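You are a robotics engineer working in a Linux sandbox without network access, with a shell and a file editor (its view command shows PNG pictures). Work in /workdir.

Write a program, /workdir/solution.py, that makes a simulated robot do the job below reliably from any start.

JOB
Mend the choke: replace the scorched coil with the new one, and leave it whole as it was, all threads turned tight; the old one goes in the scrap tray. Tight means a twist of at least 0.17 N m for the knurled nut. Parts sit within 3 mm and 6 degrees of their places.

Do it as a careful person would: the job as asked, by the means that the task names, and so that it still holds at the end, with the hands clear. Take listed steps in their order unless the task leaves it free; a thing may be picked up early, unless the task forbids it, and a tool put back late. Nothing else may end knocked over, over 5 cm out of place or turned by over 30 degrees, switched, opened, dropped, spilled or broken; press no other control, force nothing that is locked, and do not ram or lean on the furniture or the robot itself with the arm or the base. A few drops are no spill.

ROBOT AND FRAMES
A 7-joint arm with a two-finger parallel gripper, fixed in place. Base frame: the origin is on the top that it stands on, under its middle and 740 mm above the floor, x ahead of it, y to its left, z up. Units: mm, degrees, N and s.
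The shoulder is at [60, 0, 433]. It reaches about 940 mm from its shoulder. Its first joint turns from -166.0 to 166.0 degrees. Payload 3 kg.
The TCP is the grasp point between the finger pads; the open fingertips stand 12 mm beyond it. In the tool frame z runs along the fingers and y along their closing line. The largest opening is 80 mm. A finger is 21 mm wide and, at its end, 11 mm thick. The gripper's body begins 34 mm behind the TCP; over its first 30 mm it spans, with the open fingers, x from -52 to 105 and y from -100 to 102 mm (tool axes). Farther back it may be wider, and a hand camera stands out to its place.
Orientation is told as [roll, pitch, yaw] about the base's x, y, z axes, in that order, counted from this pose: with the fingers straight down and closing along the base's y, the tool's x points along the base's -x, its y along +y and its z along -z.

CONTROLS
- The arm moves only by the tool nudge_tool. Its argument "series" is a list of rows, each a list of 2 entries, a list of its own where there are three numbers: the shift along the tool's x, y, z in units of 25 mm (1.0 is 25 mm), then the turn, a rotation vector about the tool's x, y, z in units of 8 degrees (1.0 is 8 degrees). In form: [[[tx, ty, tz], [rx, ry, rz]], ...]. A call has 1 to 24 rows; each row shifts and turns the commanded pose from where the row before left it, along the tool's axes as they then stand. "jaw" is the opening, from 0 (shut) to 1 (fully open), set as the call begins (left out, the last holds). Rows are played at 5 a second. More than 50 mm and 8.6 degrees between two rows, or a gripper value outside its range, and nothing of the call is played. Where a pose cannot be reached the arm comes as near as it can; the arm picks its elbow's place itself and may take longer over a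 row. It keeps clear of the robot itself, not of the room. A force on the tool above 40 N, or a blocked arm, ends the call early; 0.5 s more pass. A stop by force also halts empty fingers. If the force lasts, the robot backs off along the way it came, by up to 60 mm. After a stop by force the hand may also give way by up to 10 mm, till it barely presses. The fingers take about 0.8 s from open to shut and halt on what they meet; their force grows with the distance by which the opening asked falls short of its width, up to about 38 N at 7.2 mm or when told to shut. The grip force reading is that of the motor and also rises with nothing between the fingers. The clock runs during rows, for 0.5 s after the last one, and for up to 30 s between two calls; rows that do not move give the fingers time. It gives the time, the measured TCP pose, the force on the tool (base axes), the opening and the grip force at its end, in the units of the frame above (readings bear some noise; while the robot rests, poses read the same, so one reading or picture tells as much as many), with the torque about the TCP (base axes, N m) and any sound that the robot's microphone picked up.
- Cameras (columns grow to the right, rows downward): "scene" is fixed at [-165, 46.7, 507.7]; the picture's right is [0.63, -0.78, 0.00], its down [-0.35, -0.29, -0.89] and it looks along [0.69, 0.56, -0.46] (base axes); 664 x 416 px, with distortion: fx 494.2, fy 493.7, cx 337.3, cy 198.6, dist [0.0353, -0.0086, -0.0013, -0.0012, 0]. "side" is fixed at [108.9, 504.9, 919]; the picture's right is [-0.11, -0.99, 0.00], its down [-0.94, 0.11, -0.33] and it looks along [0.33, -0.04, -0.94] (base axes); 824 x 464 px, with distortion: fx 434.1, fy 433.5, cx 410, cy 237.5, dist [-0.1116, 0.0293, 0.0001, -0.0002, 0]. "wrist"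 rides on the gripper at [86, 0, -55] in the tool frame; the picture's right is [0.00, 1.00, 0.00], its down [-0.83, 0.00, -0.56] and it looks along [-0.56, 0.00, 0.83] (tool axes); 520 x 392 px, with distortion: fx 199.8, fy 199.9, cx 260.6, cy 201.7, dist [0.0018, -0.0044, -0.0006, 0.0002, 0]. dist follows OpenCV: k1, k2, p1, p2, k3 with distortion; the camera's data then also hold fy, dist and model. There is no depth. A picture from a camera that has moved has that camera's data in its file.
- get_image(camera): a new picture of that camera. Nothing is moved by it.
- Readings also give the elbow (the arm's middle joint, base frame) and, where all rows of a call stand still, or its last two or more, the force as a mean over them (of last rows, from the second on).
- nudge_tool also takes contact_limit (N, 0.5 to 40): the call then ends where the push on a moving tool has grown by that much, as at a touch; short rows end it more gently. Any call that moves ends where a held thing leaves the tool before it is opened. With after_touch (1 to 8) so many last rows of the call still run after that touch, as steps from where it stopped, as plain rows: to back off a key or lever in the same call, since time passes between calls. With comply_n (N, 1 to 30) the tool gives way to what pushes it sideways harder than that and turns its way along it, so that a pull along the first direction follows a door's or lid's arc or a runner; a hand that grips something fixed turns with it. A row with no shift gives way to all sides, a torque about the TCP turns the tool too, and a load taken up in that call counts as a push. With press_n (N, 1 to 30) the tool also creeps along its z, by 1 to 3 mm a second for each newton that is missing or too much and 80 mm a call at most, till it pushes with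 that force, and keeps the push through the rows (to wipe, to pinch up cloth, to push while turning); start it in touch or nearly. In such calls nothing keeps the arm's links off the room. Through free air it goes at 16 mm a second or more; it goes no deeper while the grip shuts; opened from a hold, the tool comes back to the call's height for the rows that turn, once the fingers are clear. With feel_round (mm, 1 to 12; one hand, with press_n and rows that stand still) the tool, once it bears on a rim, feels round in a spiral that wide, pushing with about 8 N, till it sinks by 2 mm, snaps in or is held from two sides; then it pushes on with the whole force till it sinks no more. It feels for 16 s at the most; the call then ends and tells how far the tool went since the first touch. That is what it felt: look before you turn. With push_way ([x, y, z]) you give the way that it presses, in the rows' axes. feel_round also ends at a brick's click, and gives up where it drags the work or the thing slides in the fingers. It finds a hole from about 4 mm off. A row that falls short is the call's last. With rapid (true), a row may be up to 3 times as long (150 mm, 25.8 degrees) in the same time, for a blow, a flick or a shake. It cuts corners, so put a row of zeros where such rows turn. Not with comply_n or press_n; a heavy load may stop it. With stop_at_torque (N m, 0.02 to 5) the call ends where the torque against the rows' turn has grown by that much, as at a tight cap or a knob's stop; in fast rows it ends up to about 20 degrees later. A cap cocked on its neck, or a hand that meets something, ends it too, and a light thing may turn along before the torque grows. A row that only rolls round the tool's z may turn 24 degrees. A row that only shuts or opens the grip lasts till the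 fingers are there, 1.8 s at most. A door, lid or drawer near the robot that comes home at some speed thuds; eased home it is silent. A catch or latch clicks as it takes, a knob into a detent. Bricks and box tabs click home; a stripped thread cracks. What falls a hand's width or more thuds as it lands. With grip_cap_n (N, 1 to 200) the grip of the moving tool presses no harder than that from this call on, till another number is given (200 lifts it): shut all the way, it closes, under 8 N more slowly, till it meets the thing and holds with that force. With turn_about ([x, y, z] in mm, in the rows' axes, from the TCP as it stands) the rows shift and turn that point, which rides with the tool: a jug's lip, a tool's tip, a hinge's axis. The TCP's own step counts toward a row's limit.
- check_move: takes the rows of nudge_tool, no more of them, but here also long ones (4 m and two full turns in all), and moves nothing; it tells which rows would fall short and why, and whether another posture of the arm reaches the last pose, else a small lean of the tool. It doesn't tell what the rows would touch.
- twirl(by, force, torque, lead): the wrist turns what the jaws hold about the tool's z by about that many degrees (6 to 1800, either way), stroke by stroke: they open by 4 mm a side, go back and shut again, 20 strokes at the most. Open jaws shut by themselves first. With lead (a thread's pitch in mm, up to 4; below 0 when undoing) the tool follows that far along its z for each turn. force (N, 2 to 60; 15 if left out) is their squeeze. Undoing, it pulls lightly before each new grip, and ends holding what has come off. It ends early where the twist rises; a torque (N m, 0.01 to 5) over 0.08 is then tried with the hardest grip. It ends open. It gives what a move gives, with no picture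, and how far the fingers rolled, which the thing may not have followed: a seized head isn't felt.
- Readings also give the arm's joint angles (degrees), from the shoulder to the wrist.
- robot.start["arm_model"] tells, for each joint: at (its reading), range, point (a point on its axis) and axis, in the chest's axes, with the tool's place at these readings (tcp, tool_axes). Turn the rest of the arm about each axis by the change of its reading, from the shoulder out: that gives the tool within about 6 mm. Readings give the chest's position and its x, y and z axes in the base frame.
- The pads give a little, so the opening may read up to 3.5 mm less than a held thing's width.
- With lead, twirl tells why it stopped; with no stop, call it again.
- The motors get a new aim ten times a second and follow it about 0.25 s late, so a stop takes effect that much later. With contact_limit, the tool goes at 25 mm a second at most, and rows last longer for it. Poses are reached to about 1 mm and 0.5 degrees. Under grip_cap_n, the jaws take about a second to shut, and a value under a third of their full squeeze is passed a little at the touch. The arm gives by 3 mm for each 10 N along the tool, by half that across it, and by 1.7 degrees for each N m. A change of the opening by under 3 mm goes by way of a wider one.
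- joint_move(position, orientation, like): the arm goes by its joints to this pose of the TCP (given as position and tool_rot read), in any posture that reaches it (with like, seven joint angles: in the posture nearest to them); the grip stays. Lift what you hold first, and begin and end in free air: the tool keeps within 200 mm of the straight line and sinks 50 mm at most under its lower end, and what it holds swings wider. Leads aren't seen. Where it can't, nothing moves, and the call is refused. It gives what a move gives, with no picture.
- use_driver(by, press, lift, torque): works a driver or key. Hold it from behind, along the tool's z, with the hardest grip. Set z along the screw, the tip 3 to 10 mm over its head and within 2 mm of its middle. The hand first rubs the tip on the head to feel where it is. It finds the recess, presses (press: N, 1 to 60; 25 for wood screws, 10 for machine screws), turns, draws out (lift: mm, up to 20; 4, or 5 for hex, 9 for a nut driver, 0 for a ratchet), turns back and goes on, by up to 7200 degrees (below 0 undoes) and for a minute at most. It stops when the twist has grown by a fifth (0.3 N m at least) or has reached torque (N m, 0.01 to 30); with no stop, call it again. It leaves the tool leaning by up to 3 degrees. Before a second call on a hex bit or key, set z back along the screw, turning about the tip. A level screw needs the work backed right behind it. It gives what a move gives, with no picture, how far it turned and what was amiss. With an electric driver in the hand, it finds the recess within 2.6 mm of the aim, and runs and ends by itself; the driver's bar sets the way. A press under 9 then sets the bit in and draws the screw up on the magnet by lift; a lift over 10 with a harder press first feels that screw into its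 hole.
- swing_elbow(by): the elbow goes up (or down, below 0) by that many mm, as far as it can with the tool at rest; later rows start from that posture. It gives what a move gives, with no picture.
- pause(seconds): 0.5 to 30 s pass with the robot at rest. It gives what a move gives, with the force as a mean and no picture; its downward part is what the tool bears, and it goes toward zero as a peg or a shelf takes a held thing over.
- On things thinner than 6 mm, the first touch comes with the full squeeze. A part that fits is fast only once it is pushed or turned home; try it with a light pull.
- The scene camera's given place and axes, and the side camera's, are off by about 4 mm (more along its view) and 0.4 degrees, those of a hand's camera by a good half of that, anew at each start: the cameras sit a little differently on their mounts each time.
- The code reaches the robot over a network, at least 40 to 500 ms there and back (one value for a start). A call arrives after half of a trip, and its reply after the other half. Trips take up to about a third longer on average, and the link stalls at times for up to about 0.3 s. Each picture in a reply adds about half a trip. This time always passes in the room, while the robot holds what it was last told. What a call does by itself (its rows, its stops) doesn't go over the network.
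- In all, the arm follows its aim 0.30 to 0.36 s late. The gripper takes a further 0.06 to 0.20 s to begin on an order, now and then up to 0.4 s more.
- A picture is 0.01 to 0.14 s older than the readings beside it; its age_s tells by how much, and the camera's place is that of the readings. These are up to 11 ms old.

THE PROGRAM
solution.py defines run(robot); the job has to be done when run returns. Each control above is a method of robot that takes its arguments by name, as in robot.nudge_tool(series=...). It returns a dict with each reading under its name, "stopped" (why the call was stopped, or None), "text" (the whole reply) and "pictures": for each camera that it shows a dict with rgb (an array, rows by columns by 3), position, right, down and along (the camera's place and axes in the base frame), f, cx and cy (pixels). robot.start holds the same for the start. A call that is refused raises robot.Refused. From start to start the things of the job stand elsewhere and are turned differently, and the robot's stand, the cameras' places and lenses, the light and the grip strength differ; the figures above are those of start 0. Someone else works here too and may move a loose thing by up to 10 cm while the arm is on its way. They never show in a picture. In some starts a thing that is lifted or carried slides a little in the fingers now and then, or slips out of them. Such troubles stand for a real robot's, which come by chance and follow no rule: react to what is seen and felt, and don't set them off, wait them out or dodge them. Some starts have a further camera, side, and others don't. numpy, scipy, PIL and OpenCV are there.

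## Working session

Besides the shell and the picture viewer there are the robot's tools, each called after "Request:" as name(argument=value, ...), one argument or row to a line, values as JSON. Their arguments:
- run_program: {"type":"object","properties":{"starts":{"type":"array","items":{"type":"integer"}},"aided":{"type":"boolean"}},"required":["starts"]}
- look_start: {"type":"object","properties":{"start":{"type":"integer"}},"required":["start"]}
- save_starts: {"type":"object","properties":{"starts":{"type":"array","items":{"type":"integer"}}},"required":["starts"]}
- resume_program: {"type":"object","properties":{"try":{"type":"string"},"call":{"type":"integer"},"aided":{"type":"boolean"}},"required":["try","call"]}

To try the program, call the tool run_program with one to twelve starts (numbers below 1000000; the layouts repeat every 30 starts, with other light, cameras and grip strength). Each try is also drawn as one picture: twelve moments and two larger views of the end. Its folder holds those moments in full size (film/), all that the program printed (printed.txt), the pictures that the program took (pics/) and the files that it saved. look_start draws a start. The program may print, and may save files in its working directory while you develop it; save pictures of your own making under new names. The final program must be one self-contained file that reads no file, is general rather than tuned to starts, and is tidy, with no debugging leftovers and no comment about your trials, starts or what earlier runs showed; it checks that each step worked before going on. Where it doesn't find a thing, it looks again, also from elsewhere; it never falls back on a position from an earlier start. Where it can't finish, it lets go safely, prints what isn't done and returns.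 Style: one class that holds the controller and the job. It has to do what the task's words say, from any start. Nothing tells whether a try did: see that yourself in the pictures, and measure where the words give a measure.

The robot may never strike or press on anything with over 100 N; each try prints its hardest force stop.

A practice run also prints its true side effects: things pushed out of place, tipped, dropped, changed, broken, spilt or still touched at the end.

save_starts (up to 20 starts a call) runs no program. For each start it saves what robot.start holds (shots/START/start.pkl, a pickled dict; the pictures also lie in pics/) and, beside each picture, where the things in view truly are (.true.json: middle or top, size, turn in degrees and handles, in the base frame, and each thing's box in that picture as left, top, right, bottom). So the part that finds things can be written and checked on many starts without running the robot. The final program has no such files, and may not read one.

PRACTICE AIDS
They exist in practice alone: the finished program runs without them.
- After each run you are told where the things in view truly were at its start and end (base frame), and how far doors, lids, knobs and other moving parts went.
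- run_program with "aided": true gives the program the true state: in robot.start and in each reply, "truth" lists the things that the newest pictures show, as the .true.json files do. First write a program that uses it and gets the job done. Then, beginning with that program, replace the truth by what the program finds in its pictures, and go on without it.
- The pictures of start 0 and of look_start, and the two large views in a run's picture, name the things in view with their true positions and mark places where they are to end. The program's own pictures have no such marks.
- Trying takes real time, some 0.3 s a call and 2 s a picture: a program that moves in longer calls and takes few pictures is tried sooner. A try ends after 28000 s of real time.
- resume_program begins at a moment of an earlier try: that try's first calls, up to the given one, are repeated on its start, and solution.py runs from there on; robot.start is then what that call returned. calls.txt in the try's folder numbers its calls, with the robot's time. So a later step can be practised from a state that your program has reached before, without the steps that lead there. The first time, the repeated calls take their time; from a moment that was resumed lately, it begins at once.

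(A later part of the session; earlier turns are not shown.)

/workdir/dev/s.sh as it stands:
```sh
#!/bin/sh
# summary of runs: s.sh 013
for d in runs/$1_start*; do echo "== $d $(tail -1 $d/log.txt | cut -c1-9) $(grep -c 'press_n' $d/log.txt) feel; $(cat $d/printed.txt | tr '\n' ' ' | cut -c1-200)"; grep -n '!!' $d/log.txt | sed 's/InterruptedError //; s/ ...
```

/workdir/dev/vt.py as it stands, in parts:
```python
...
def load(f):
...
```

Request:
run_program(
  starts=[90,91,92,93,95,96,112,99],
  aided=true,
)

```text
start 90: the program ran to its end; ended at 1596 s after 623 calls; force stops 0; side effects: none; picture: runs/049_start90/film.png
truly, at the start (base frame, mm): choke core middle [577.0, 536.0, 57.0], turned -103.0 degrees; red choke coil middle [590.0, 595.0, 39.0], turned -103.0 degrees; spacer ring middle [590.0, 595.0, 62.0], turned -103.0 degrees; new coil middle [278.0, 371.0, 17.0], turned -122.0 degrees; spacer ring middle [577.0, 536.0, 62.0], turned -103.0 degrees; blue choke coil middle [563.0, 478.0, 39.0], turned -103.0 degrees; spacer ring middle [563.0, 478.0, 62.0], turned -103.0 degrees; iron yoke middle [577.0, 536.0, 74.0], turned -103.0 degrees; insulating bar middle [577.0, 536.0, 86.0], turned -103.0 degrees; clamp bar middle [577.0, 536.0, 96.0], turned -103.0 degrees; knurled nut middle [600.0, 636.0, 111.0], turned -103.0 degrees; knurled nut middle [554.0, 437.0, 111.0], turned -103.0 degrees; scorched coil middle [577.0, 536.0, 39.0], turned -103.0 degrees; scrap tray top [372.0, 254.0, 4.0], turned 44.0 degrees; scrap tray middle [372.0, 254.0, 15.0], turned 44.0 degrees
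truly, at the end (base frame, mm): choke core middle [576.0, 535.0, 57.0], turned -104.0 degrees; red choke coil middle [590.0, 594.0, 39.0], turned -104.0 degrees; spacer ring middle [590.0, 594.0, 62.0], turned -104.0 degrees; new coil middle [576.0, 535.0, 39.0], turned -175.0 degrees; spacer ring middle [576.0, 535.0, 62.0], turned -104.0 degrees; blue choke coil middle [561.0, 477.0, 39.0], turned -104.0 degrees; spacer ring middle [561.0, 477.0, 62.0], turned -104.0 degrees; iron yoke middle [576.0, 536.0, 74.0], turned -104.0 degrees; insulating bar middle [576.0, 536.0, 86.0], turned -104.0 degrees; clamp bar middle [576.0, 536.0, 96.0], turned -104.0 degrees; knurled nut middle [600.0, 634.0, 111.0], turned 104.0 degrees; knurled nut middle [551.0, 436.0, 111.0], turned 102.0 degrees; scorched coil middle [366.0, 250.0, 21.0], turned -103.0 degrees; scrap tray top [365.0, 252.0, 4.0], turned 45.0 degrees; leaflet middle [700.0, 269.0, 133.0], turned -128.0 degrees; scrap tray middle [365.0, 252.0, 15.0], turned 45.0 degrees
The choke is mended and the scorched coil is in the tray.

start 91: the program ran to its end; ended at 987 s after 520 calls; force stops 0; side effects: none; picture: runs/049_start91/film.png
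truly, at the start (base frame, mm): choke core middle [507.0, 514.0, 57.0], turned -151.0 degrees; red choke coil middle [560.0, 543.0, 39.0], turned -151.0 degrees; spacer ring middle [560.0, 543.0, 62.0], turned -151.0 degrees; new coil middle [313.0, 358.0, 17.0], turned -62.0 degrees; spacer ring middle [507.0, 514.0, 62.0], turned -151.0 degrees; blue choke coil middle [454.0, 485.0, 39.0], turned -151.0 degrees; spacer ring middle [454.0, 485.0, 62.0], turned -151.0 degrees; iron yoke middle [507.0, 514.0, 74.0], turned -151.0 degrees; insulating bar middle [507.0, 514.0, 86.0], turned -151.0 degrees; clamp bar middle [507.0, 514.0, 96.0], turned -151.0 degrees; knurled nut middle [596.0, 563.0, 111.0], turned -151.0 degrees; knurled nut middle [417.0, 465.0, 111.0], turned -151.0 degrees; scorched coil middle [507.0, 514.0, 39.0], turned -151.0 degrees; scrap tray top [389.0, 220.0, 4.0], turned -150.0 degrees; parts bin middle [520.0, -95.0, 45.0], turned -135.0 degrees; cable tie packet middle [534.0, -109.0, 30.0], turned -139.0 degrees
truly, at the end (base frame, mm): choke core middle [507.0, 514.0, 57.0], turned -151.0 degrees; red choke coil middle [559.0, 543.0, 39.0], turned -151.0 degrees; spacer ring middle [559.0, 543.0, 62.0], turned -151.0 degrees; new coil middle [506.0, 514.0, 39.0], turned 65.0 degrees; spacer ring middle [507.0, 514.0, 62.0], turned -151.0 degrees; blue choke coil middle [454.0, 485.0, 39.0], turned -151.0 degrees; spacer ring middle [454.0, 485.0, 62.0], turned -151.0 degrees; iron yoke middle [507.0, 514.0, 74.0], turned -151.0 degrees; insulating bar middle [507.0, 515.0, 86.0], turned -151.0 degrees; clamp bar middle [506.0, 514.0, 96.0], turned -151.0 degrees; knurled nut middle [596.0, 563.0, 111.0], turned 30.0 degrees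; knurled nut middle [417.0, 465.0, 111.0], turned 142.0 degrees; scorched coil middle [389.0, 219.0, 21.0], turned -151.0 degrees; scrap tray top [389.0, 220.0, 4.0], turned -150.0 degrees; scrap tray middle [389.0, 220.0, 15.0], turned -150.0 degrees
The choke is mended and the scorched coil is in the tray.

start 92: the program ran to its end; ended at 1351 s after 623 calls; force stops 0; side effects: none; picture: runs/049_start92/film.png
truly, at the start (base frame, mm): choke core middle [601.0, 444.0, 57.0], turned -100.0 degrees; red choke coil middle [611.0, 503.0, 39.0], turned -100.0 degrees; spacer ring middle [611.0, 503.0, 62.0], turned -100.0 degrees; new coil middle [356.0, 446.0, 17.0], turned 36.0 degrees; spacer ring middle [601.0, 444.0, 62.0], turned -100.0 degrees; blue choke coil middle [590.0, 385.0, 39.0], turned -100.0 degrees; spacer ring middle [590.0, 385.0, 62.0], turned -100.0 degrees; iron yoke middle [601.0, 444.0, 74.0], turned -100.0 degrees; insulating bar middle [601.0, 444.0, 86.0], turned -100.0 degrees; clamp bar middle [601.0, 444.0, 96.0], turned -100.0 degrees; knurled nut middle [618.0, 545.0, 111.0], turned -100.0 degrees; knurled nut middle [583.0, 344.0, 111.0], turned -100.0 degrees; scorched coil middle [601.0, 444.0, 39.0], turned -100.0 degrees; scrap tray top [343.0, 270.0, 4.0], turned -96.0 degrees; parts bin middle [520.0, -95.0, 45.0], turned -135.0 degrees; cable tie packet middle [534.0, -109.0, 30.0], turned -139.0 degrees
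truly, at the end (base frame, mm): choke core middle [599.0, 444.0, 57.0], turned -99.0 degrees; red choke coil middle [609.0, 503.0, 39.0], turned -99.0 degrees; spacer ring middle [609.0, 503.0, 62.0], turned -99.0 degrees; new coil middle [599.0, 444.0, 39.0], turned -14.0 degrees; spacer ring middle [599.0, 444.0, 62.0], turned -92.0 degrees; blue choke coil middle [589.0, 385.0, 39.0], turned -99.0 degrees; spacer ring middle [589.0, 385.0, 62.0], turned -99.0 degrees; iron yoke middle [599.0, 445.0, 74.0], turned -99.0 degrees; insulating bar middle [599.0, 444.0, 86.0], turned -99.0 degrees; clamp bar middle [599.0, 444.0, 96.0], turned -99.0 degrees; knurled nut middle [616.0, 545.0, 111.0], turned 98.0 degrees; knurled nut middle [582.0, 344.0, 111.0], turned 102.0 degrees; scorched coil middle [344.0, 271.0, 21.0], turned -100.0 degrees; scrap tray top [343.0, 270.0, 4.0], turned -96.0 degrees; leaflet middle [763.0, 235.0, 133.0], turned -147.0 degrees; scrap tray middle [343.0, 270.0, 15.0], turned -96.0 degrees
The choke is mended and the scorched coil is in the tray.

start 93: the program ran to its end; ended at 1391 s after 641 calls; force stops 0; side effects: none; picture: runs/049_start93/film.png
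truly, at the start (base frame, mm): choke core middle [616.0, 456.0, 57.0], turned -140.0 degrees; red choke coil middle [661.0, 495.0, 39.0], turned -140.0 degrees; spacer ring middle [661.0, 495.0, 62.0], turned -140.0 degrees; new coil middle [406.0, 480.0, 17.0], turned 140.0 degrees; spacer ring middle [616.0, 456.0, 62.0], turned -140.0 degrees; blue choke coil middle [570.0, 417.0, 39.0], turned -140.0 degrees; spacer ring middle [570.0, 417.0, 62.0], turned -140.0 degrees; iron yoke middle [616.0, 456.0, 74.0], turned -140.0 degrees; insulating bar middle [616.0, 456.0, 86.0], turned -140.0 degrees; clamp bar middle [616.0, 456.0, 96.0], turned -140.0 degrees; knurled nut middle [693.0, 522.0, 111.0], turned -140.0 degrees; knurled nut middle [538.0, 390.0, 111.0], turned -140.0 degrees; scorched coil middle [616.0, 456.0, 39.0], turned -140.0 degrees; scrap tray top [382.0, 326.0, 4.0], turned 82.0 degrees; scrap tray middle [382.0, 326.0, 15.0], turned 82.0 degrees
truly, at the end (base frame, mm): choke core middle [613.0, 453.0, 57.0], turned -140.0 degrees; red choke coil middle [659.0, 492.0, 39.0], turned -140.0 degrees; spacer ring middle [659.0, 492.0, 62.0], turned -140.0 degrees; new coil middle [613.0, 453.0, 39.0], turned 173.0 degrees; spacer ring middle [613.0, 453.0, 62.0], turned -90.0 degrees; blue choke coil middle [567.0, 415.0, 39.0], turned -140.0 degrees; spacer ring middle [567.0, 415.0, 62.0], turned -140.0 degrees; iron yoke middle [614.0, 453.0, 74.0], turned -140.0 degrees; insulating bar middle [613.0, 453.0, 86.0], turned -140.0 degrees; clamp bar middle [614.0, 453.0, 96.0], turned -140.0 degrees; knurled nut middle [691.0, 519.0, 111.0], turned 63.0 degrees; knurled nut middle [535.0, 388.0, 111.0], turned 64.0 degrees; scorched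 coil middle [381.0, 322.0, 21.0], turned -125.0 degrees; scrap tray top [381.0, 323.0, 4.0], turned 82.0 degrees; leaflet middle [750.0, 208.0, 133.0], turned -140.0 degrees; scrap tray middle [381.0, 323.0, 15.0], turned 82.0 degrees
The choke is mended and the scorched coil is in the tray.

start 95: the program ran to its end; ended at 1142 s after 519 calls; force stops 0; side effects: none; picture: runs/049_start95/film.png
truly, at the start (base frame, mm): choke core middle [575.0, 450.0, 57.0], turned -139.0 degrees; red choke coil middle [621.0, 489.0, 39.0], turned -139.0 degrees; spacer ring middle [621.0, 489.0, 62.0], turned -139.0 degrees; new coil middle [372.0, 396.0, 17.0], turned -15.0 degrees; spacer ring middle [575.0, 450.0, 62.0], turned -139.0 degrees; blue choke coil middle [530.0, 411.0, 39.0], turned -139.0 degrees; spacer ring middle [530.0, 411.0, 62.0], turned -139.0 degrees; iron yoke middle [575.0, 450.0, 74.0], turned -139.0 degrees; insulating bar middle [575.0, 450.0, 86.0], turned -139.0 degrees; clamp bar middle [575.0, 450.0, 96.0], turned -139.0 degrees; knurled nut middle [653.0, 516.0, 111.0], turned -139.0 degrees; knurled nut middle [498.0, 384.0, 111.0], turned -139.0 degrees; scorched coil middle [575.0, 450.0, 39.0], turned -139.0 degrees; scrap tray top [404.0, 230.0, 4.0], turned -162.0 degrees
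truly, at the end (base frame, mm): choke core middle [572.0, 448.0, 57.0], turned -139.0 degrees; red choke coil middle [617.0, 487.0, 39.0], turned -139.0 degrees; spacer ring middle [617.0, 487.0, 62.0], turned -139.0 degrees; new coil middle [573.0, 448.0, 39.0], turned -39.0 degrees; spacer ring middle [572.0, 448.0, 62.0], turned -139.0 degrees; blue choke coil middle [527.0, 409.0, 39.0], turned -139.0 degrees; spacer ring middle [527.0, 409.0, 62.0], turned -139.0 degrees; iron yoke middle [571.0, 448.0, 74.0], turned -139.0 degrees; insulating bar middle [572.0, 448.0, 86.0], turned -139.0 degrees; clamp bar middle [571.0, 448.0, 96.0], turned -139.0 degrees; knurled nut middle [649.0, 515.0, 111.0], turned 64.0 degrees; knurled nut middle [495.0, 381.0, 111.0], turned -79.0 degrees; scorched coil middle [411.0, 228.0, 21.0], turned -143.0 degrees; scrap tray top [411.0, 224.0, 4.0], turned -161.0 degrees; leaflet middle [833.0, 252.0, 133.0], turned -149.0 degrees; scrap tray middle [411.0, 224.0, 15.0], turned -161.0 degrees
The choke is mended and the scorched coil is in the tray.

start 96: the program ran to its end; ended at 1297 s after 637 calls; force stops 0; side effects: none; picture: runs/049_start96/film.png
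truly, at the start (base frame, mm): choke core middle [636.0, 442.0, 57.0], turned -132.0 degrees; red choke coil middle [676.0, 486.0, 39.0], turned -132.0 degrees; spacer ring middle [676.0, 486.0, 62.0], turned -132.0 degrees; new coil middle [324.0, 341.0, 17.0], turned -102.0 degrees; spacer ring middle [636.0, 442.0, 62.0], turned -132.0 degrees; blue choke coil middle [595.0, 398.0, 39.0], turned -132.0 degrees; spacer ring middle [595.0, 398.0, 62.0], turned -132.0 degrees; iron yoke middle [636.0, 442.0, 74.0], turned -132.0 degrees; insulating bar middle [636.0, 442.0, 86.0], turned -132.0 degrees; clamp bar middle [636.0, 442.0, 96.0], turned -132.0 degrees; knurled nut middle [705.0, 517.0, 111.0], turned -132.0 degrees; knurled nut middle [567.0, 367.0, 111.0], turned -132.0 degrees; scorched coil middle [636.0, 442.0, 39.0], turned -132.0 degrees; scrap tray top [459.0, 303.0, 4.0], turned -116.0 degrees; parts bin middle [520.0, -95.0, 45.0], turned -135.0 degrees; cable tie packet middle [534.0, -109.0, 30.0], turned -139.0 degrees
truly, at the end (base frame, mm): choke core middle [634.0, 439.0, 57.0], turned -134.0 degrees; red choke coil middle [675.0, 482.0, 39.0], turned -134.0 degrees; spacer ring middle [675.0, 482.0, 62.0], turned -134.0 degrees; new coil middle [633.0, 439.0, 39.0], turned -75.0 degrees; spacer ring middle [634.0, 440.0, 62.0], turned -134.0 degrees; blue choke coil middle [592.0, 396.0, 39.0], turned -134.0 degrees; spacer ring middle [592.0, 396.0, 62.0], turned -134.0 degrees; iron yoke middle [634.0, 440.0, 74.0], turned -134.0 degrees; insulating bar middle [633.0, 439.0, 86.0], turned -134.0 degrees; clamp bar middle [634.0, 440.0, 96.0], turned -134.0 degrees; knurled nut middle [704.0, 513.0, 111.0], turned 64.0 degrees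; knurled nut middle [563.0, 365.0, 111.0], turned 72.0 degrees; scorched coil middle [439.0, 305.0, 21.0], turned -106.0 degrees; scrap tray top [441.0, 309.0, 4.0], turned -106.0 degrees; scrap tray middle [441.0, 309.0, 15.0], turned -106.0 degrees; leaflet middle [746.0, 127.0, 133.0], turned -136.0 degrees
The choke is mended and the scorched coil is in the tray.

start 112: the program ran to its end; ended at 1088 s after 531 calls; force stops 0; side effects: none; picture: runs/049_start112/film.png
truly, at the start (base frame, mm): choke core middle [603.0, 462.0, 57.0], turned -100.0 degrees; red choke coil middle [613.0, 521.0, 39.0], turned -100.0 degrees; spacer ring middle [613.0, 521.0, 62.0], turned -100.0 degrees; new coil middle [280.0, 389.0, 17.0], turned 125.0 degrees; spacer ring middle [603.0, 462.0, 62.0], turned -100.0 degrees; blue choke coil middle [592.0, 403.0, 39.0], turned -100.0 degrees; spacer ring middle [592.0, 403.0, 62.0], turned -100.0 degrees; iron yoke middle [603.0, 462.0, 74.0], turned -100.0 degrees; insulating bar middle [603.0, 462.0, 86.0], turned -100.0 degrees; clamp bar middle [603.0, 462.0, 96.0], turned -100.0 degrees; knurled nut middle [621.0, 562.0, 111.0], turned -100.0 degrees; knurled nut middle [584.0, 361.0, 111.0], turned -100.0 degrees; scorched coil middle [603.0, 462.0, 39.0], turned -100.0 degrees; scrap tray top [402.0, 273.0, 4.0], turned -90.0 degrees; scrap tray middle [402.0, 273.0, 15.0], turned -90.0 degrees; leaflet middle [672.0, 195.0, 133.0], turned -133.0 degrees
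truly, at the end (base frame, mm): choke core middle [598.0, 460.0, 57.0], turned -101.0 degrees; red choke coil middle [610.0, 519.0, 39.0], turned -101.0 degrees; spacer ring middle [610.0, 519.0, 62.0], turned -101.0 degrees; new coil middle [598.0, 460.0, 39.0], turned 70.0 degrees; spacer ring middle [598.0, 460.0, 62.0], turned -101.0 degrees; blue choke coil middle [587.0, 401.0, 39.0], turned -101.0 degrees; spacer ring middle [587.0, 401.0, 62.0], turned -101.0 degrees; iron yoke middle [598.0, 460.0, 74.0], turned -101.0 degrees; insulating bar middle [598.0, 460.0, 86.0], turned -101.0 degrees; clamp bar middle [598.0, 461.0, 96.0], turned -101.0 degrees; knurled nut middle [618.0, 560.0, 111.0], turned -180.0 degrees; knurled nut middle [578.0, 360.0, 111.0], turned 99.0 degrees; scorched coil middle [406.0, 273.0, 21.0], turned -101.0 degrees; scrap tray top [402.0, 273.0, 4.0], turned -90.0 degrees; leaflet middle [672.0, 195.0, 133.0], turned -133.0 degrees; scrap tray middle [402.0, 273.0, 15.0], turned -90.0 degrees
The choke is mended and the scorched coil is in the tray.

start 99: the program ran to its end; ended at 1064 s after 529 calls; force stops 0; side effects: none; picture: runs/049_start99/film.png
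truly, at the start (base frame, mm): choke core middle [583.0, 538.0, 57.0], turned -97.0 degrees; red choke coil middle [590.0, 598.0, 39.0], turned -97.0 degrees; spacer ring middle [590.0, 598.0, 62.0], turned -97.0 degrees; new coil middle [335.0, 443.0, 17.0], turned -53.0 degrees; spacer ring middle [583.0, 538.0, 62.0], turned -97.0 degrees; blue choke coil middle [576.0, 479.0, 39.0], turned -97.0 degrees; spacer ring middle [576.0, 479.0, 62.0], turned -97.0 degrees; iron yoke middle [583.0, 538.0, 74.0], turned -97.0 degrees; insulating bar middle [583.0, 538.0, 86.0], turned -97.0 degrees; clamp bar middle [583.0, 538.0, 96.0], turned -97.0 degrees; knurled nut middle [595.0, 640.0, 111.0], turned -97.0 degrees; knurled nut middle [571.0, 437.0, 111.0], turned -97.0 degrees; scorched coil middle [583.0, 538.0, 39.0], turned -97.0 degrees; scrap tray top [466.0, 344.0, 4.0], turned -113.0 degrees; scrap tray middle [466.0, 344.0, 15.0], turned -113.0 degrees; leaflet middle [775.0, 281.0, 133.0], turned -154.0 degrees
truly, at the end (base frame, mm): choke core middle [582.0, 535.0, 57.0], turned -99.0 degrees; red choke coil middle [592.0, 594.0, 39.0], turned -100.0 degrees; spacer ring middle [592.0, 594.0, 62.0], turned -100.0 degrees; new coil middle [582.0, 535.0, 39.0], turned -132.0 degrees; spacer ring middle [582.0, 535.0, 62.0], turned -100.0 degrees; blue choke coil middle [571.0, 476.0, 39.0], turned -100.0 degrees; spacer ring middle [571.0, 476.0, 62.0], turned -100.0 degrees; iron yoke middle [582.0, 535.0, 74.0], turned -99.0 degrees; insulating bar middle [582.0, 535.0, 86.0], turned -99.0 degrees; clamp bar middle [583.0, 534.0, 96.0], turned -99.0 degrees; knurled nut middle [599.0, 636.0, 111.0], turned 86.0 degrees; knurled nut middle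 [565.0, 434.0, 111.0], turned 103.0 degrees; scorched coil middle [396.0, 320.0, 21.0], turned -77.0 degrees; scrap tray top [397.0, 321.0, 4.0], turned -96.0 degrees; leaflet middle [775.0, 281.0, 133.0], turned -154.0 degrees; scrap tray middle [397.0, 321.0, 15.0], turned -96.0 degrees
The choke is mended and the scorched coil is in the tray.
```

```bash
cd /workdir && dev/s.sh 049 20; grep -c "feel_round" runs/049_start*/log.txt; grep -h "feel_round" runs/049_start*/log.txt | sed 's/  */ /g' | cut -c1-200 | sed 's/e \[[^]]*\] \[[^]]*\]//'
```

```text
== runs/049_start112 cpu 99.11 2 feel; The choke is mended and the scorched coil is in the tray. 
229: !! the scorched coil slipped out of the fingers
525: !! the knurled nut slipped out of the fingers
563: !! the knurled nut needs a new grip
== runs/049_start90 cpu 378.2 1 feel; The choke is mended and the scorched coil is in the tray. 
194: !! the iron yoke slipped out of the fingers
401: !! the clamp bar slipped out of the fingers
441: !! the clamp bar slipped out of the fingers
473: !! the fingers came down on something at the clamp bar
505: !! the fingers came down on something at the clamp bar
537: !! the fingers came down on something at the clamp bar
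569: !! the fingers came down on something at the clamp bar
603: !! the fingers came down on something at the clamp bar
635: !! the fingers came down on something at the clamp bar
673: !! the clamp bar needs a new grip
823: !! the choke was not where it had been
== runs/049_start91 cpu 104.7 1 feel; The choke is mended and the scorched coil is in the tray. 
242: !! the new coil slipped out of the fingers
346: !! the iron yoke slipped out of the fingers
446: !! the iron yoke does not go over its posts
552: !! the knurled nut slipped out of the fingers
== runs/049_start92 cpu 404.6 1 feel; The choke is mended and the scorched coil is in the tray. 
166: !! the iron yoke slipped out of the fingers
297: !! the spacer ring slipped out of the fingers
425: !! the clamp bar slipped out of the fingers
462: !! the fingers came down on something at the clamp bar
499: !! the fingers came down on something at the clamp bar
535: !! the fingers came down on something at the clamp bar
571: !! the fingers came down on something at the clamp bar
605: !! the fingers came down on something at the clamp bar
639: !! the fingers came down on something at the clamp bar
681: !! the clamp bar needs a new grip
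726: !! the clamp bar needs a new grip
878: !! the choke was not where it had been
== runs/049_start93 cpu 253.3 3 feel; The choke is mended and the scorched coil is in the tray. 
223: !! the spacer ring slipped out of the fingers
402: !! the insulating bar slipped out of the fingers
436: !! the fingers cannot get round the insulating bar
471: !! the fingers cannot get round the insulating bar
516: !! the insulating bar needs a new grip
562: !! the insulating bar needs a new grip
606: !! the insulating bar needs a new grip
651: !! the insulating bar needs a new grip
== runs/049_start95 cpu 130.4 0 feel; The choke is mended and the scorched coil is in the tray. 
177: !! the clamp bar slipped out of the fingers
236: !! the insulating bar slipped out of the fingers
280: !! the insulating bar needs a new grip
== runs/049_start96 cpu 267.4 1 feel; The choke is mended and the scorched coil is in the tray. 
194: !! the clamp bar slipped out of the fingers
233: !! the clamp bar slipped out of the fingers
268: !! the fingers cannot get round the clamp bar
300: !! the fingers came down on something at the clamp bar
339: !! the clamp bar needs a new grip
380: !! the clamp bar slipped out of the fingers
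772: !! the choke was not where it had been
== runs/049_start99 cpu 141.0 3 feel; The choke is mended and the scorched coil is in the tray. 
197: !! the clamp bar slipped out of the fingers
237: !! the fingers cannot get round the clamp bar
runs/049_start112/log.txt:2
runs/049_start90/log.txt:1
runs/049_start91/log.txt:1
runs/049_start92/log.txt:1
runs/049_start93/log.txt:1
runs/049_start95/log.txt:0
runs/049_start96/log.txt:1
runs/049_start99/log.txt:1
 #202 472s n2 [576.7 443.2 58.2] 114.4  F [-2.2 -1.6 1.2] T-0.03 op 41.8 j3 -14 press_n=8 feel_round=4 STOP stopped in row 2: it sank and bears again, or is held fr
 #385 857s n2 [595.2 542.8 121.5] 247.4  F [ 0.1 -0.4 6.5] T-0.02 op 23.7 j3 14 press_n=8 feel_round=4 STOP stopped in row 2: it sank and bears again, or is held fro
 #478 1332s n2 [549.2 583.5 121.7] 252.2  F [ 0.2 -0.5 6.5] T0.00 op 23.4 j3 17 press_n=8 feel_round=4 STOP stopped in row 2: it sank and bears again, or is held fro
 #404 816s n2 [596.4 563. 122.1] 248.1  F [-1.9 -1.1 4.1] T0.01 op 23.6 j3 39 press_n=8 feel_round=4 STOP stopped in row 2: it sank and bears again, or is held from tw
 #492 1161s n2 [618.2 543.5 121.7] 246.4  F [-1. 0. 6.4] T0.03 op 23.7 j3 9 press_n=8 feel_round=4 STOP stopped in row 2: it sank and bears again, or is held from two 
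 #474 1089s n2 [509.4 333.2 121.8] 238.5  F [-0.8 -1.3 6.4] T0.00 op 23.5 j3 32 press_n=8 feel_round=4 STOP stopped in row 2: it sank and bears again, or is held from two si
 #334 792s n2 [626.3 362.1 57.8] 215.1  F [-1.2 -0.8 4.9] T0.03 op 43.0 j3 32 press_n=8 feel_round=4 STOP stopped in row 2: it sank and bears again, or is held from tw
 #324 713s n2 [607.9 375.1 123.2] 236.4  F [-0.4 -1.1 6.1] T0.00 op 23.3 j3 30 press_n=8 feel_round=4 STOP stopped in row 2: it sank and bears again, or is held from 
```

```bash
cd /workdir && python3 - <<'EOF'
import pickle,numpy as np
for s in (90,95,96,99):
    L=pickle.load(open(f'runs/049_start{s}/log.pkl','rb'))
    last=None; print('==',s)
    for e in L:
        for t in e['truth']:
            if t['name']=='scrap tray' and 'centre' in t:
                c=np.array(t['centre'][:2])
                if last is None or np.linalg.norm(c-last[0])>1.5: print(' call',e['n'],'t',e['clock'],c,t['yaw'],'previous seen at',last and last[1])
                last=(c,e['n'])
EOF
```

```text
== 90
 call 4 t 4.8 [372. 254.] 44.0 previous seen at None
 call 372 t 1002.5 [365. 252.] 45.0 previous seen at 363
== 95
 call 4 t 4.7 [404. 230.] -162.0 previous seen at None
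 call 182 t 456.7 [411. 224.] -161.0 previous seen at 171
== 96
 call 4 t 5.3 [459. 303.] -116.0 previous seen at None
 call 159 t 357.4 [441. 309.] -106.0 previous seen at 147
== 99
 call 4 t 4.7 [466. 344.] -113.0 previous seen at None
 call 136 t 303.1 [440. 337.] -108.0 previous seen at 125
 call 156 t 366.7 [397. 321.] -96.0 previous seen at 145
```

```bash
cd /workdir && sed -n "190,285p" runs/049_start99/log.txt | sed 's/  */ /g' | sed 's/e \[[^]]*\] \[[^]]*\]//' | grep -v "look$" | cut -c1-170
```

```text
 #127 291s n2 [587.8 462.4 105.2] 103.0  F [-0.1 -0.1 0.3] T0.00 op 23.5 j3 -3 jaw=0.00 
 #128 293s n7 [588.5 462.8 134.3] 103.0  F [-0.3 0.4 -1.1] T-0.01 op 23.5 j3 -4 contact_limit=20 
 > set_aside
 #129 294s n1 [588.1 463.3 139. ] 103.0  F [ 0.5 0.3 -1.6] T0.02 op 23.5 j3 -4 
 INDUCED clamp bar [ 0.8 -0.4 124.8]
 #130 295s n2 [555.3 421.6 139.6] 118.0  F [ 0.7 -0.3 -0.4] T0.02 op 28.4 j3 -1 jaw=0.36 heard: thud
 #131 297s n2 [555.5 421.5 139.5] 118.0  F [ 0.1 -0. -0.1] T0.00 op 0.3 j3 -1 jaw=0.00 
 !! InterruptedError the clamp bar slipped out of the fingers
> back_off
 #132 298s n2 [555.5 421.5 139.4] 118.0  F [0.1 0.1 0.2] T-0.02 op 39.9 j3 -1 jaw=0.50 
 #133 299s n1 [556. 420.9 164.6] 118.0  F [ 0.4 -0.3 0.5] T0.00 op 39.9 j3 -1 
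> take_off clamp bar
 > hunt clamp bar
 #134 302s n5 [555.6 421. 165.4] 226.6  F [ 0.6 0.4 -0.4] T0.01 op 39.9 j3 19 
 #135 303s n1 [549.9 434.6 165.2] 226.6  F [ 0.8 -0.7 1.1] T0.02 op 79.9 j3 19 jaw=1 
 #137 305s n4 [550.3 435.3 165.7] 136.6  F [-0.5 -0.8 -0.3] T-0.02 op 79.9 j3 3 
 #138 306s n1 [550. 435.5 165.6] 136.6  F [ 0.3 0.7 -0.6] T0.01 op 79.9 j3 3 jaw=1 
 #140 308s n4 [549.7 435.2 165.3] 46.6  F [-0.2 0. 0.2] T0.01 op 79.9 j3 -15 
 #141 309s n1 [550.2 435. 165.6] 46.6  F [ 0.3 0. -0.6] T0.03 op 79.9 j3 -15 jaw=1 
 #143 311s n4 [549.7 434.4 165.6] -43.4  F [-0.5 -0.5 -0.3] T0.02 op 79.9 j3 -31 
 #144 312s n1 [549.8 434.5 165.6] -43.4  F [-0.1 -0.4 -0.4] T0.00 op 79.9 j3 -31 jaw=1 
 > locate clamp bar [view,view,view,view] [549.7 432.5 130.3] 140
 MEM 445 locate
 = [(0.74, [520.0, 457.0, -1.0], 2), (0.57, [510.0, 494.0, -2.0], 1), (0.52, [503.0, 518.0, -2.0], 2)]
 > see knurled nut [view,view,view,view] [470.5 600.5 0. ] 50
 = True <[470.5 600.6 0. ] 120.0> ERR [ 0.5 -0.4 0. ] yaw -90.0 tilt 0 [(0.74, 250), '156/158/104', (0.23, 250), '98/113/100', (0.31, 249), '132/132/95', (0.19, 237), '83
 > see new coil [view,view,view,view] [334.5 443.9 0. ] 50
 = True <[334.9 441.8 0. ] 0.0> ERR [-0.1 -1.2 0. ] yaw 53.0 tilt 0 [(0.57, 125), '228/205/43', (0.27, 60), '99/112/111', (0.22, 172), '113/123/98', (0.1, 370), '107/123/
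 > see scrap tray [view,view,view,view] [468. 343.7 0. ] 50
 = True <[442.3 333.9 0. ] 71.1> ERR [ 2.3 -3.1 -0. ] yaw -0.9 tilt 0 [(0.44, 1208), '120/47/41', (0.36, 1212), '121/45/41', (0.3, 1201), '124/46/41', (0.29, 1239), '120/
 = bench [-2.5 67.4 0. ] 0 ERR [-0.1 -0.1 0. ] yaw 0.4 tilt 0
 > pick_up clamp bar
 > plan_grasp clamp bar
 = None
 > drag clamp bar
 > plan_drag clamp bar
 = [522.2 458.2 25.4] [-0. 30. 0.] [-90. -0.6 0. ] top
 #146 345s n11 [550.4 435. 165.1] 210.0  F [ 0.9 -0.4 -0.5] T0.00 op 79.9 j3 16 
 #147 346s n4 [522.2 458.1 144.9] 210.0  F [ 0. 0.5 -0.2] T-0.01 op 0.1 j3 -20 jaw=0 
 #149 354s n31 [522. 457.8 25.7] 210.1  F [ 0. -0.2 0.6] T0.00 op 0.1 j3 -25 contact_limit=4 STOP stopped in row 5: the force on the tool changed by as much as was asked;
 #150 356s n5 [522.2 457.9 25.6] 210.0  F [-1.7 -2.5 9.2] T0.00 op 0.1 j3 -25 press_n=10 push_way=[-0.50,0.00,0.87] 
 #151 360s n19 [433.3 458.1 25.4] 210.0  F [ 1.5 0.6 10.8] T0.00 op 0.1 j3 -31 press_n=10 push_way=[-0.50,0.00,0.87] 
 #152 362s n4 [432.1 457.1 40.8] 210.0  F [ 0.7 0.9 -0.4] T-0.01 op 0.1 j3 -32 
 !! InterruptedError the fingers cannot get round the clamp bar
> back_off
 #153 363s n2 [432.1 457.1 40.8] 210.1  F [-0. -0.1 0.1] T0.00 op 40.1 j3 -32 jaw=0.50 
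 #154 365s n3 [432.6 457. 163.2] 210.1  F [-0.1 -0.2 0.4] T-0.02 op 40.1 j3 -33 
> take_off clamp bar
 > hunt clamp bar
 #155 367s n5 [430.5 454.8 164.6] 235.9  F [0.4 1.3 0. ] T0.00 op 80.0 j3 23 jaw=1 
 #157 369s n4 [430.4 455. 164.6] 145.9  F [ 0.1 0.3 -0.1] T0.03 op 80.0 j3 6 
 #158 370s n1 [430.3 455. 164.4] 145.9  F [-0.2 0.7 0.7] T0.02 op 80.0 j3 6 jaw=1 
 #160 372s n4 [430.3 454.6 165.1] 55.9  F [-0.2 -0.1 0.8] T0.03 op 80.0 j3 -10 
 #161 373s n1 [430.1 454.8 165.1] 55.9  F [-0.2 -0.3 0.5] T0.01 op 80.0 j3 -10 jaw=1 
 #163 374s n4 [430.2 454.7 165.1] -34.1  F [-0.4 -0.2 0. ] T0.01 op 80.0 j3 -27 
 #164 375s n1 [430. 454.7 165.1] -34.1  F [-0.1 0.4 -0.4] T0.01 op 80.0 j3 -27 jaw=1 
 > locate clamp bar [view,view,view,view] [429.9 456.3 5. ] 140
 = [(0.72, [442.0, 460.0, -1.0], 0), (0.51, [430.0, 491.0, -1.0], 1), (0.49, [558.0, 466.0, 2.0], 17)]
 > see knurled nut [view,view,view,view] [470.5 600.6 0. ] 50
 = True <[470.5 601. 0. ] 120.0> ERR [ 0.5 -0. 0. ] yaw -90.0 tilt 0 [(0.74, 245), '165/166/113', (0.26, 246), '120/139/136', (0.31, 250), '95/106/75', (0.13, 267), '95/1
 > see new coil [view,view,view,view] [334.9 441.8 0. ] 50
 = True <[335. 442.8 0. ] 0.0> ERR [ 0. -0.2 0. ] yaw 53.0 tilt 0 [(0.78, 575), '190/171/49', (0.21, 576), '107/103/58', (0.21, 577), '119/126/63', (0.21, 575), '111/87/4
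 > see scrap tray [view,view,view,view] [442.3 333.9 0. ] 50
 = True <[396.5 319.7 0. ] 83.7> ERR [-0.5 -1.3 0. ] yaw -0.3 tilt 0 [(0.41, 1215), '134/52/47', (0.33, 1169), '138/53/47', (0.26, 1193), '132/52/47', (0.17, 1147), '144/
 = bench [ 18.3 142.2 0. ] 0 ERR [0.4 0.4 0. ] yaw 0.4 tilt 0
 > pick_up clamp bar
 > plan_grasp clamp bar
 = (array([446.9, 449.3, 13.5]), 112, array([0., 0., 0.]), 'usual', 23, 24, 0)
 #166 408s n7 [430.5 454.4 165.4] 112.4  F [-1.1 -0.3 -0.4] T0.00 op 80.0 j3 1 
 #167 410s n1 [446.6 448.6 144.7] 112.4  F [ 0.7 -0.5 0.1] T0.01 op 38.3 j3 1 jaw=0.47 
 #168 411s n2 [447.4 449.6 98.4] 112.4  F [ 0.6 -0.4 1.1] T0.00 op 38.3 j3 0 jaw=0.47 
 > see clamp bar [view] [442.4 460.4 0. ] 130
 = True <[442.7 460.6 0. ] 112.3> ERR [ 0.7 0.6 -0. ] yaw 0.3 tilt 0 [(0.85, 194), '129/141/141', (0.66, 199), '130/143/143', (0.68, 187), '131/143/144', (0.85, 194), '12
 #170 416s n20 [446.6 449.4 13.3] 112.3  F [-0.2 -0.2 -0.1] T0.00 op 38.3 j3 0 contact_limit=5 
 #171 418s n2 [446.6 449.3 13.3] 112.3  F [-0.1 -0.1 0.5] T0.00 op 23.4 j3 0 jaw=0.00 
 #172 419s n5 [446.9 449.7 38.8] 112.3  F [-0.4 0.6 -1.6] T0.01 op 23.4 j3 0 contact_limit=15 
 > set_aside
 > plan_parking clamp bar <[-11.9 -0. 13.3] -180.0> [447.2 449.5 38.5] [112.35]
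 = <[390. 190. 0.] 172.3>
 #173 423s n10 [400.8 188.6 54.9] 172.3  F [-0.9 -1.4 -1.2] T0.00 op 23.2 j3 -2 
 #174 426s n16 [401.2 187.9 13.6] 172.3  F [ 0.6 0.2 -2. ] T0.04 op 23.5 j3 -6 contact_limit=3.00 STOP stopped in row 14: the force on the tool changed by as much as was 
 #175 428s n2 [401.1 187.8 13.6] 172.3  F [ 0.2 -0.1 0.4] T0.01 op 37.3 j3 -6 jaw=0.47 
> take_off insulating bar
 > lift_off insulating bar
 #176 430s n4 [401.5 188.2 160.3] 172.3  F [-0.1 -0.5 0.2] T0.03 op 37.3 j3 23 
 #177 431s n3 [401.3 187.7 159.7] 103.0  F [-0.1 -0.7 -0.5] T0.00 op 37.3 j3 11 
 #178 433s n8 [584.7 474.8 159.6] 103.0  F [0.4 0. 0.2] T0.00 op 36.2 j3 10 jaw=0.45 
```

```bash
cd /workdir && sed -n "420,545p" runs/049_start92/log.txt | sed 's/  */ /g' | sed 's/e \[[^]]*\] \[[^]]*\]//' | grep -v "look$\|jaw=1 $" | cut -c1-170; cat dev/pics.py
```

```text
 > insert
 #263 551s n10 [554.9 365.5 138.4] 66.4  F [ 0. -0.5 -0.6] T0.00 op 23.2 j3 -25 
 INDUCED clamp bar [-74. 28.6 125.1]
 #264 552s n2 [583.2 409. 138. ] 75.4  F [ 0.2 -0.1 -0.2] T0.02 op 28.4 j3 -24 jaw=0.35 
 #265 554s n2 [583.2 409. 138.1] 75.4  F [0.1 0. 0.1] T0.01 op 0.0 j3 -24 jaw=0.00 
 !! InterruptedError the clamp bar slipped out of the fingers
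> back_off
 #266 555s n2 [583.2 409. 138.1] 75.4  F [-0.1 -0. -0.1] T0.03 op 40.1 j3 -24 jaw=0.50 
 #267 556s n1 [583.8 408.3 163.8] 75.4  F [-0.4 -0.3 0.2] T0.02 op 40.1 j3 -25 
> put_on clamp bar
 > hunt clamp bar
 #268 558s n6 [584.4 408.6 164.5] -46.3  F [ 0.3 -0.2 0.1] T0.04 op 40.1 j3 -45 
 #271 561s n4 [586.2 420.7 165.5] 43.7  F [-0.3 -0.7 -0.6] T-0.01 op 80.2 j3 -31 
 #274 564s n4 [584.8 420.1 164.9] 133.7  F [0. 0. 0.3] T0.01 op 80.2 j3 -15 
 #277 566s n4 [585.4 420.1 164.5] 223.7  F [ 0. -0.3 0. ] T-0.02 op 80.2 j3 2 
 > locate clamp bar [view,view,view,view] [586.2 420.4 129.8] 140
 MEM 450 locate
 = [(0.67, [522.0, 408.0, 12.0], 89), (0.56, [526.0, 436.0, 12.0], 89), (0.3, [696.0, 332.0, 13.0], 33)]
 > see knurled nut [view,view,view,view] [430.6 389.7 0. ] 50
 = True <[430. 389.9 0. ] -124.7> ERR [-1. -0.1 0. ] yaw -81.7 tilt 0 [(0.74, 263), '120/98/58', (0.22, 247), '84/94/91', (0.27, 270), '66/69/54', (0.11, 290), '83/93/95'
 > see knurled nut [view,view,view,view] [410.9 541.1 0. ] 50
 = True <[410.5 540.9 0. ] 150.0> ERR [-0.5 0.9 0. ] yaw -81.0 tilt 0 [(0.76, 255), '150/139/93', (0.23, 257), '132/131/100', (0.23, 257), '120/119/95', (0.25, 251), '86/
 > see scrap tray [view,view,view,view] [345. 271.3 0. ] 50
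 = True <[343.4 268.9 0. ] 85.3> ERR [ 0.4 -1.1 -0. ] yaw 1.3 tilt 0 [(0.41, 783), '70/48/29', (0.25, 820), '24/14/12', (0.34, 769), '68/32/24', (0.2, 485), '88/60/43', (
 = astray [-49.4 71.5 11.9] 89 ERR [-0.4 -0.6 -0. ] yaw 0.5 tilt 90
 > pick_up clamp bar
 > plan_grasp clamp bar
 > plan_parking clamp bar <[-101. 5. 1.6] 180.0> [511.6 307.5 13.5] [81.47]
 = <[420. 460. 0.] 6.5>
 = (array([511.6, 307.5, 13.5]), 81, array([0., 0., 0.]), 'rough', 363, 10, 59)
 #280 599s n6 [585. 419.9 164.6] 81.5  F [-0.2 -0.4 -0.5] T-0.01 op 80.2 j3 -24 
 #281 600s n4 [511.4 308.5 145.9] 81.5  F [-0.4 -0.1 -0.4] T-0.02 op 24.3 j3 -25 jaw=0.30 
 #282 602s n2 [513.9 307.2 99.3] 81.5  F [-0.1 1. 0.3] T-0.04 op 24.3 j3 -20 jaw=0.30 
 #283 604s n20 [511.9 307.4 57.4] 81.5  F [-0.2 0.5 0.5] T0.00 op 24.3 j3 -16 contact_limit=5 STOP stopped in row 11: the force on the tool changed by as much as was aske
 !! InterruptedError the fingers came down on something at the clamp bar
> back_off
 #284 606s n2 [512. 307.4 57.6] 81.5  F [-0.1 -0.2 0.3] T0.02 op 40.8 j3 -16 jaw=0.50 
 #285 607s n3 [510.4 307. 162.1] 81.5  F [-0.3 -0.2 -0.1] T0.00 op 40.8 j3 -26 
> put_on clamp bar
 > hunt clamp bar
 #286 608s n1 [510.9 307.2 165.2] 81.5  F [-0.4 0.4 -0.9] T0.02 op 40.8 j3 -26 
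 #287 610s n6 [512.6 307. 166.8] -43.9  F [-0.7 0.1 -0.5] T-0.01 op 40.8 j3 -48 
 #290 613s n4 [526.2 404.5 167.1] 46.1  F [-0.3 0.3 -0.6] T-0.01 op 80.1 j3 -30 
 #293 615s n4 [525.6 405.9 167.3] 136.1  F [ 0.2 -0.8 -0.1] T0.02 op 80.1 j3 -14 
 #296 618s n4 [525.3 405.3 165.9] 226.1  F [-0.4 -0.2 0.1] T-0.01 op 80.1 j3 4 
 > locate clamp bar [view,view,view,view] [526.6 407.4 12. ] 140
 = [(0.58, [522.0, 408.0, 12.0], 90), (0.34, [530.0, 436.0, 28.0], 97)]
 > see knurled nut [view,view,view,view] [430. 389.9 0. ] 50
 = True <[430.4 389.9 0. ] -124.7> ERR [-0.6 -0.1 0. ] yaw -81.7 tilt 0 [(0.72, 306), '189/155/94', (0.25, 308), '83/90/87', (0.1, 305), '75/84/86', (0.15, 302), '62/69/7
 > see knurled nut [view,view,view,view] [410.5 540.9 0. ] 50
 = True <[410.5 541.1 0. ] 150.0> ERR [-0.5 1.1 0. ] yaw -81.0 tilt 0 [(0.69, 250), '176/167/105', (0.2, 250), '109/118/106', (0.32, 249), '147/136/90', (0.13, 249), '114
 > see scrap tray [view,view,view,view] [343.4 268.9 0. ] 50
 = True <[344.7 267.9 0. ] 83.8> ERR [ 1.7 -2.1 -0. ] yaw -0.2 tilt 0 [(0.48, 936), '69/32/20', (0.43, 978), '68/32/20', (0.48, 945), '69/32/20', (0.22, 756), '72/39/22',
 = astray [-49.3 61.6 12. ] 90 ERR [-0.5 -0.8 0. ] yaw 0.5 tilt 90
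 > pick_up clamp bar
 > plan_grasp clamp bar
 > plan_parking clamp bar <[-101. -5. 1.7] 180.0> [511.6 307.3 13.6] [81.53]
 = <[270. 370. 0.] -128.5>
 = (array([511.6, 307.3, 13.6]), 82, array([-0.2, -0.1, -0. ]), 'square', 294, 10, 60)
 #299 651s n7 [525.3 405.3 165.7] 81.5  F [-0.2 0.1 -0.3] T0.00 op 80.1 j3 -24 
 #300 652s n3 [514.5 308.7 144.2] 81.5  F [-0.4 -0.4 -0.2] T-0.02 op 24.2 j3 -24 jaw=0.30 
 #301 654s n2 [513.5 307.8 98.8] 81.5  F [0. 0.1 0.6] T-0.05 op 24.2 j3 -20 jaw=0.30 
 #302 656s n19 [512. 307.8 57.6] 81.5  F [ 0. -1.5 0.1] T-0.07 op 24.2 j3 -16 contact_limit=5 STOP stopped in row 11: the force on the tool changed by as much as was aske
 !! InterruptedError the fingers came down on something at the clamp bar
> back_off
 #303 658s n2 [512. 307.8 57.6] 81.5  F [-0. 0. 0.1] T-0.01 op 40.5 j3 -16 jaw=0.50 
 #304 659s n3 [511. 306.7 167. ] 81.5  F [ 0. -0.1 -0.3] T-0.03 op 40.5 j3 -24 
> put_on clamp bar
 > hunt clamp bar
 #305 661s n6 [511.4 307.6 165.2] -43.9  F [ 0.7 -0.1 0.4] T-0.02 op 40.5 j3 -46 
 #308 664s n4 [525.3 405.9 163.4] 46.1  F [ 0.3 -0.6 -0.1] T-0.02 op 79.7 j3 -29 
 #311 667s n4 [525.9 405.7 165.3] 136.1  F [ 0.6 -0.2 -1.2] T-0.01 op 79.7 j3 -12 
 #314 669s n4 [525.6 405.1 165.1] 226.1  F [-0.3 -0.6 0.5] T0.01 op 79.7 j3 5 
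 > locate clamp bar [view,view,view,view] [526.5 407.2 12. ] 140
 = [(0.62, [521.0, 408.0, 12.0], 90)]
 > see knurled nut [view,view,view,view] [430.4 389.9 0. ] 50
 = True <[430.4 389.7 0. ] -124.7> ERR [-0.6 -0.3 0. ] yaw -81.7 tilt 0 [(0.72, 305), '185/154/92', (0.24, 309), '84/91/89', (0.11, 305), '80/90/91', (0.25, 305), '70/77/
 > see knurled nut [view,view,view,view] [410.5 541.1 0. ] 50
 = True <[410.7 540.7 0. ] 150.0> ERR [-0.3 0.7 0. ] yaw -81.0 tilt 0 [(0.71, 250), '174/163/105', (0.2, 250), '108/116/104', (0.29, 249), '134/124/85', (0.23, 247), '111
 > see scrap tray [view,view,view,view] [344.7 267.9 0. ] 50
 = True <[344.5 267.5 0. ] 83.8> ERR [ 1.5 -2.5 -0. ] yaw -0.2 tilt 0 [(0.48, 943), '71/33/22', (0.48, 941), '71/33/22', (0.28, 728), '68/12/7', (0.29, 987), '71/32/23', 
 = astray [-49.7 61.6 12.1] 90 ERR [-0.6 -1.2 0.1] yaw 0.5 tilt 90
 > pick_up clamp bar
 > plan_grasp clamp bar
 > plan_parking clamp bar <[-101. -5. 1.3] 180.0> [511.5 306.9 13.5] [81.52]
 = <[270. 370. 0.] -128.5>
 = (array([511.5, 306.9, 13.5]), 82, array([-0. , 0.1, -0. ]), 'square', 357, 10, 60)
 #317 702s n7 [525.5 405. 165.1] 81.5  F [ 0.1 0. -0.9] T0.00 op 79.7 j3 -22 
 #318 704s n3 [511.6 307.5 146. ] 81.5  F [ 0.2 -0.9 0.2] T0.00 op 24.1 j3 -22 jaw=0.30 
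 #319 705s n2 [512.3 307.9 98.6] 81.5  F [-0.2 -0.1 0.2] T0.02 op 24.1 j3 -18 jaw=0.30 
 #320 708s n19 [511.3 307.5 56.6] 81.5  F [-0.6 -1.1 0.3] T-0.01 op 24.1 j3 -14 contact_limit=5 STOP stopped in row 11: the force on the tool changed by as much as was as
 !! InterruptedError the fingers came down on something at the clamp bar
> back_off
 #321 709s n2 [511.3 307.5 56.7] 81.5  F [-0.1 -0.3 -0.1] T-0.01 op 39.9 j3 -14 jaw=0.50 
 #322 710s n3 [511.5 307.3 164. ] 81.5  F [0. 0.2 0.1] T-0.02 op 39.9 j3 -23 
> put_on clamp bar
 > hunt clamp bar
 #323 712s n6 [511.6 307.1 164.2] -43.9  F [-0.1 -0.2 0.5] T0.01 op 39.9 j3 -45 
 #326 715s n4 [525.5 404.7 165.5] 46.1  F [ 0. 1. -0.2] T0.00 op 79.7 j3 -27 
import glob,json,numpy as np,cv2,sys
F=sorted(glob.glob(f'/workdir/runs/{sys.argv[1]}/pics/*_wrist.png'),key=lambda p:int(p.split('/')[-1].split('_')[0]))
ims=[]
for i in map(int,sys.argv[2:]):
    im=cv2.imread(F[i]); cv2.putText(im,f"{i}",(5,20),0,0.7,(0,0,255),2); ims.append(im)
while len(ims)%3: ims.append(ims[0]*0)
cv2.imwrite('/tmp/m.png',np.vstack([np.hstack(ims[k:k+3]) for k in range(0,len(ims),3)]))
```

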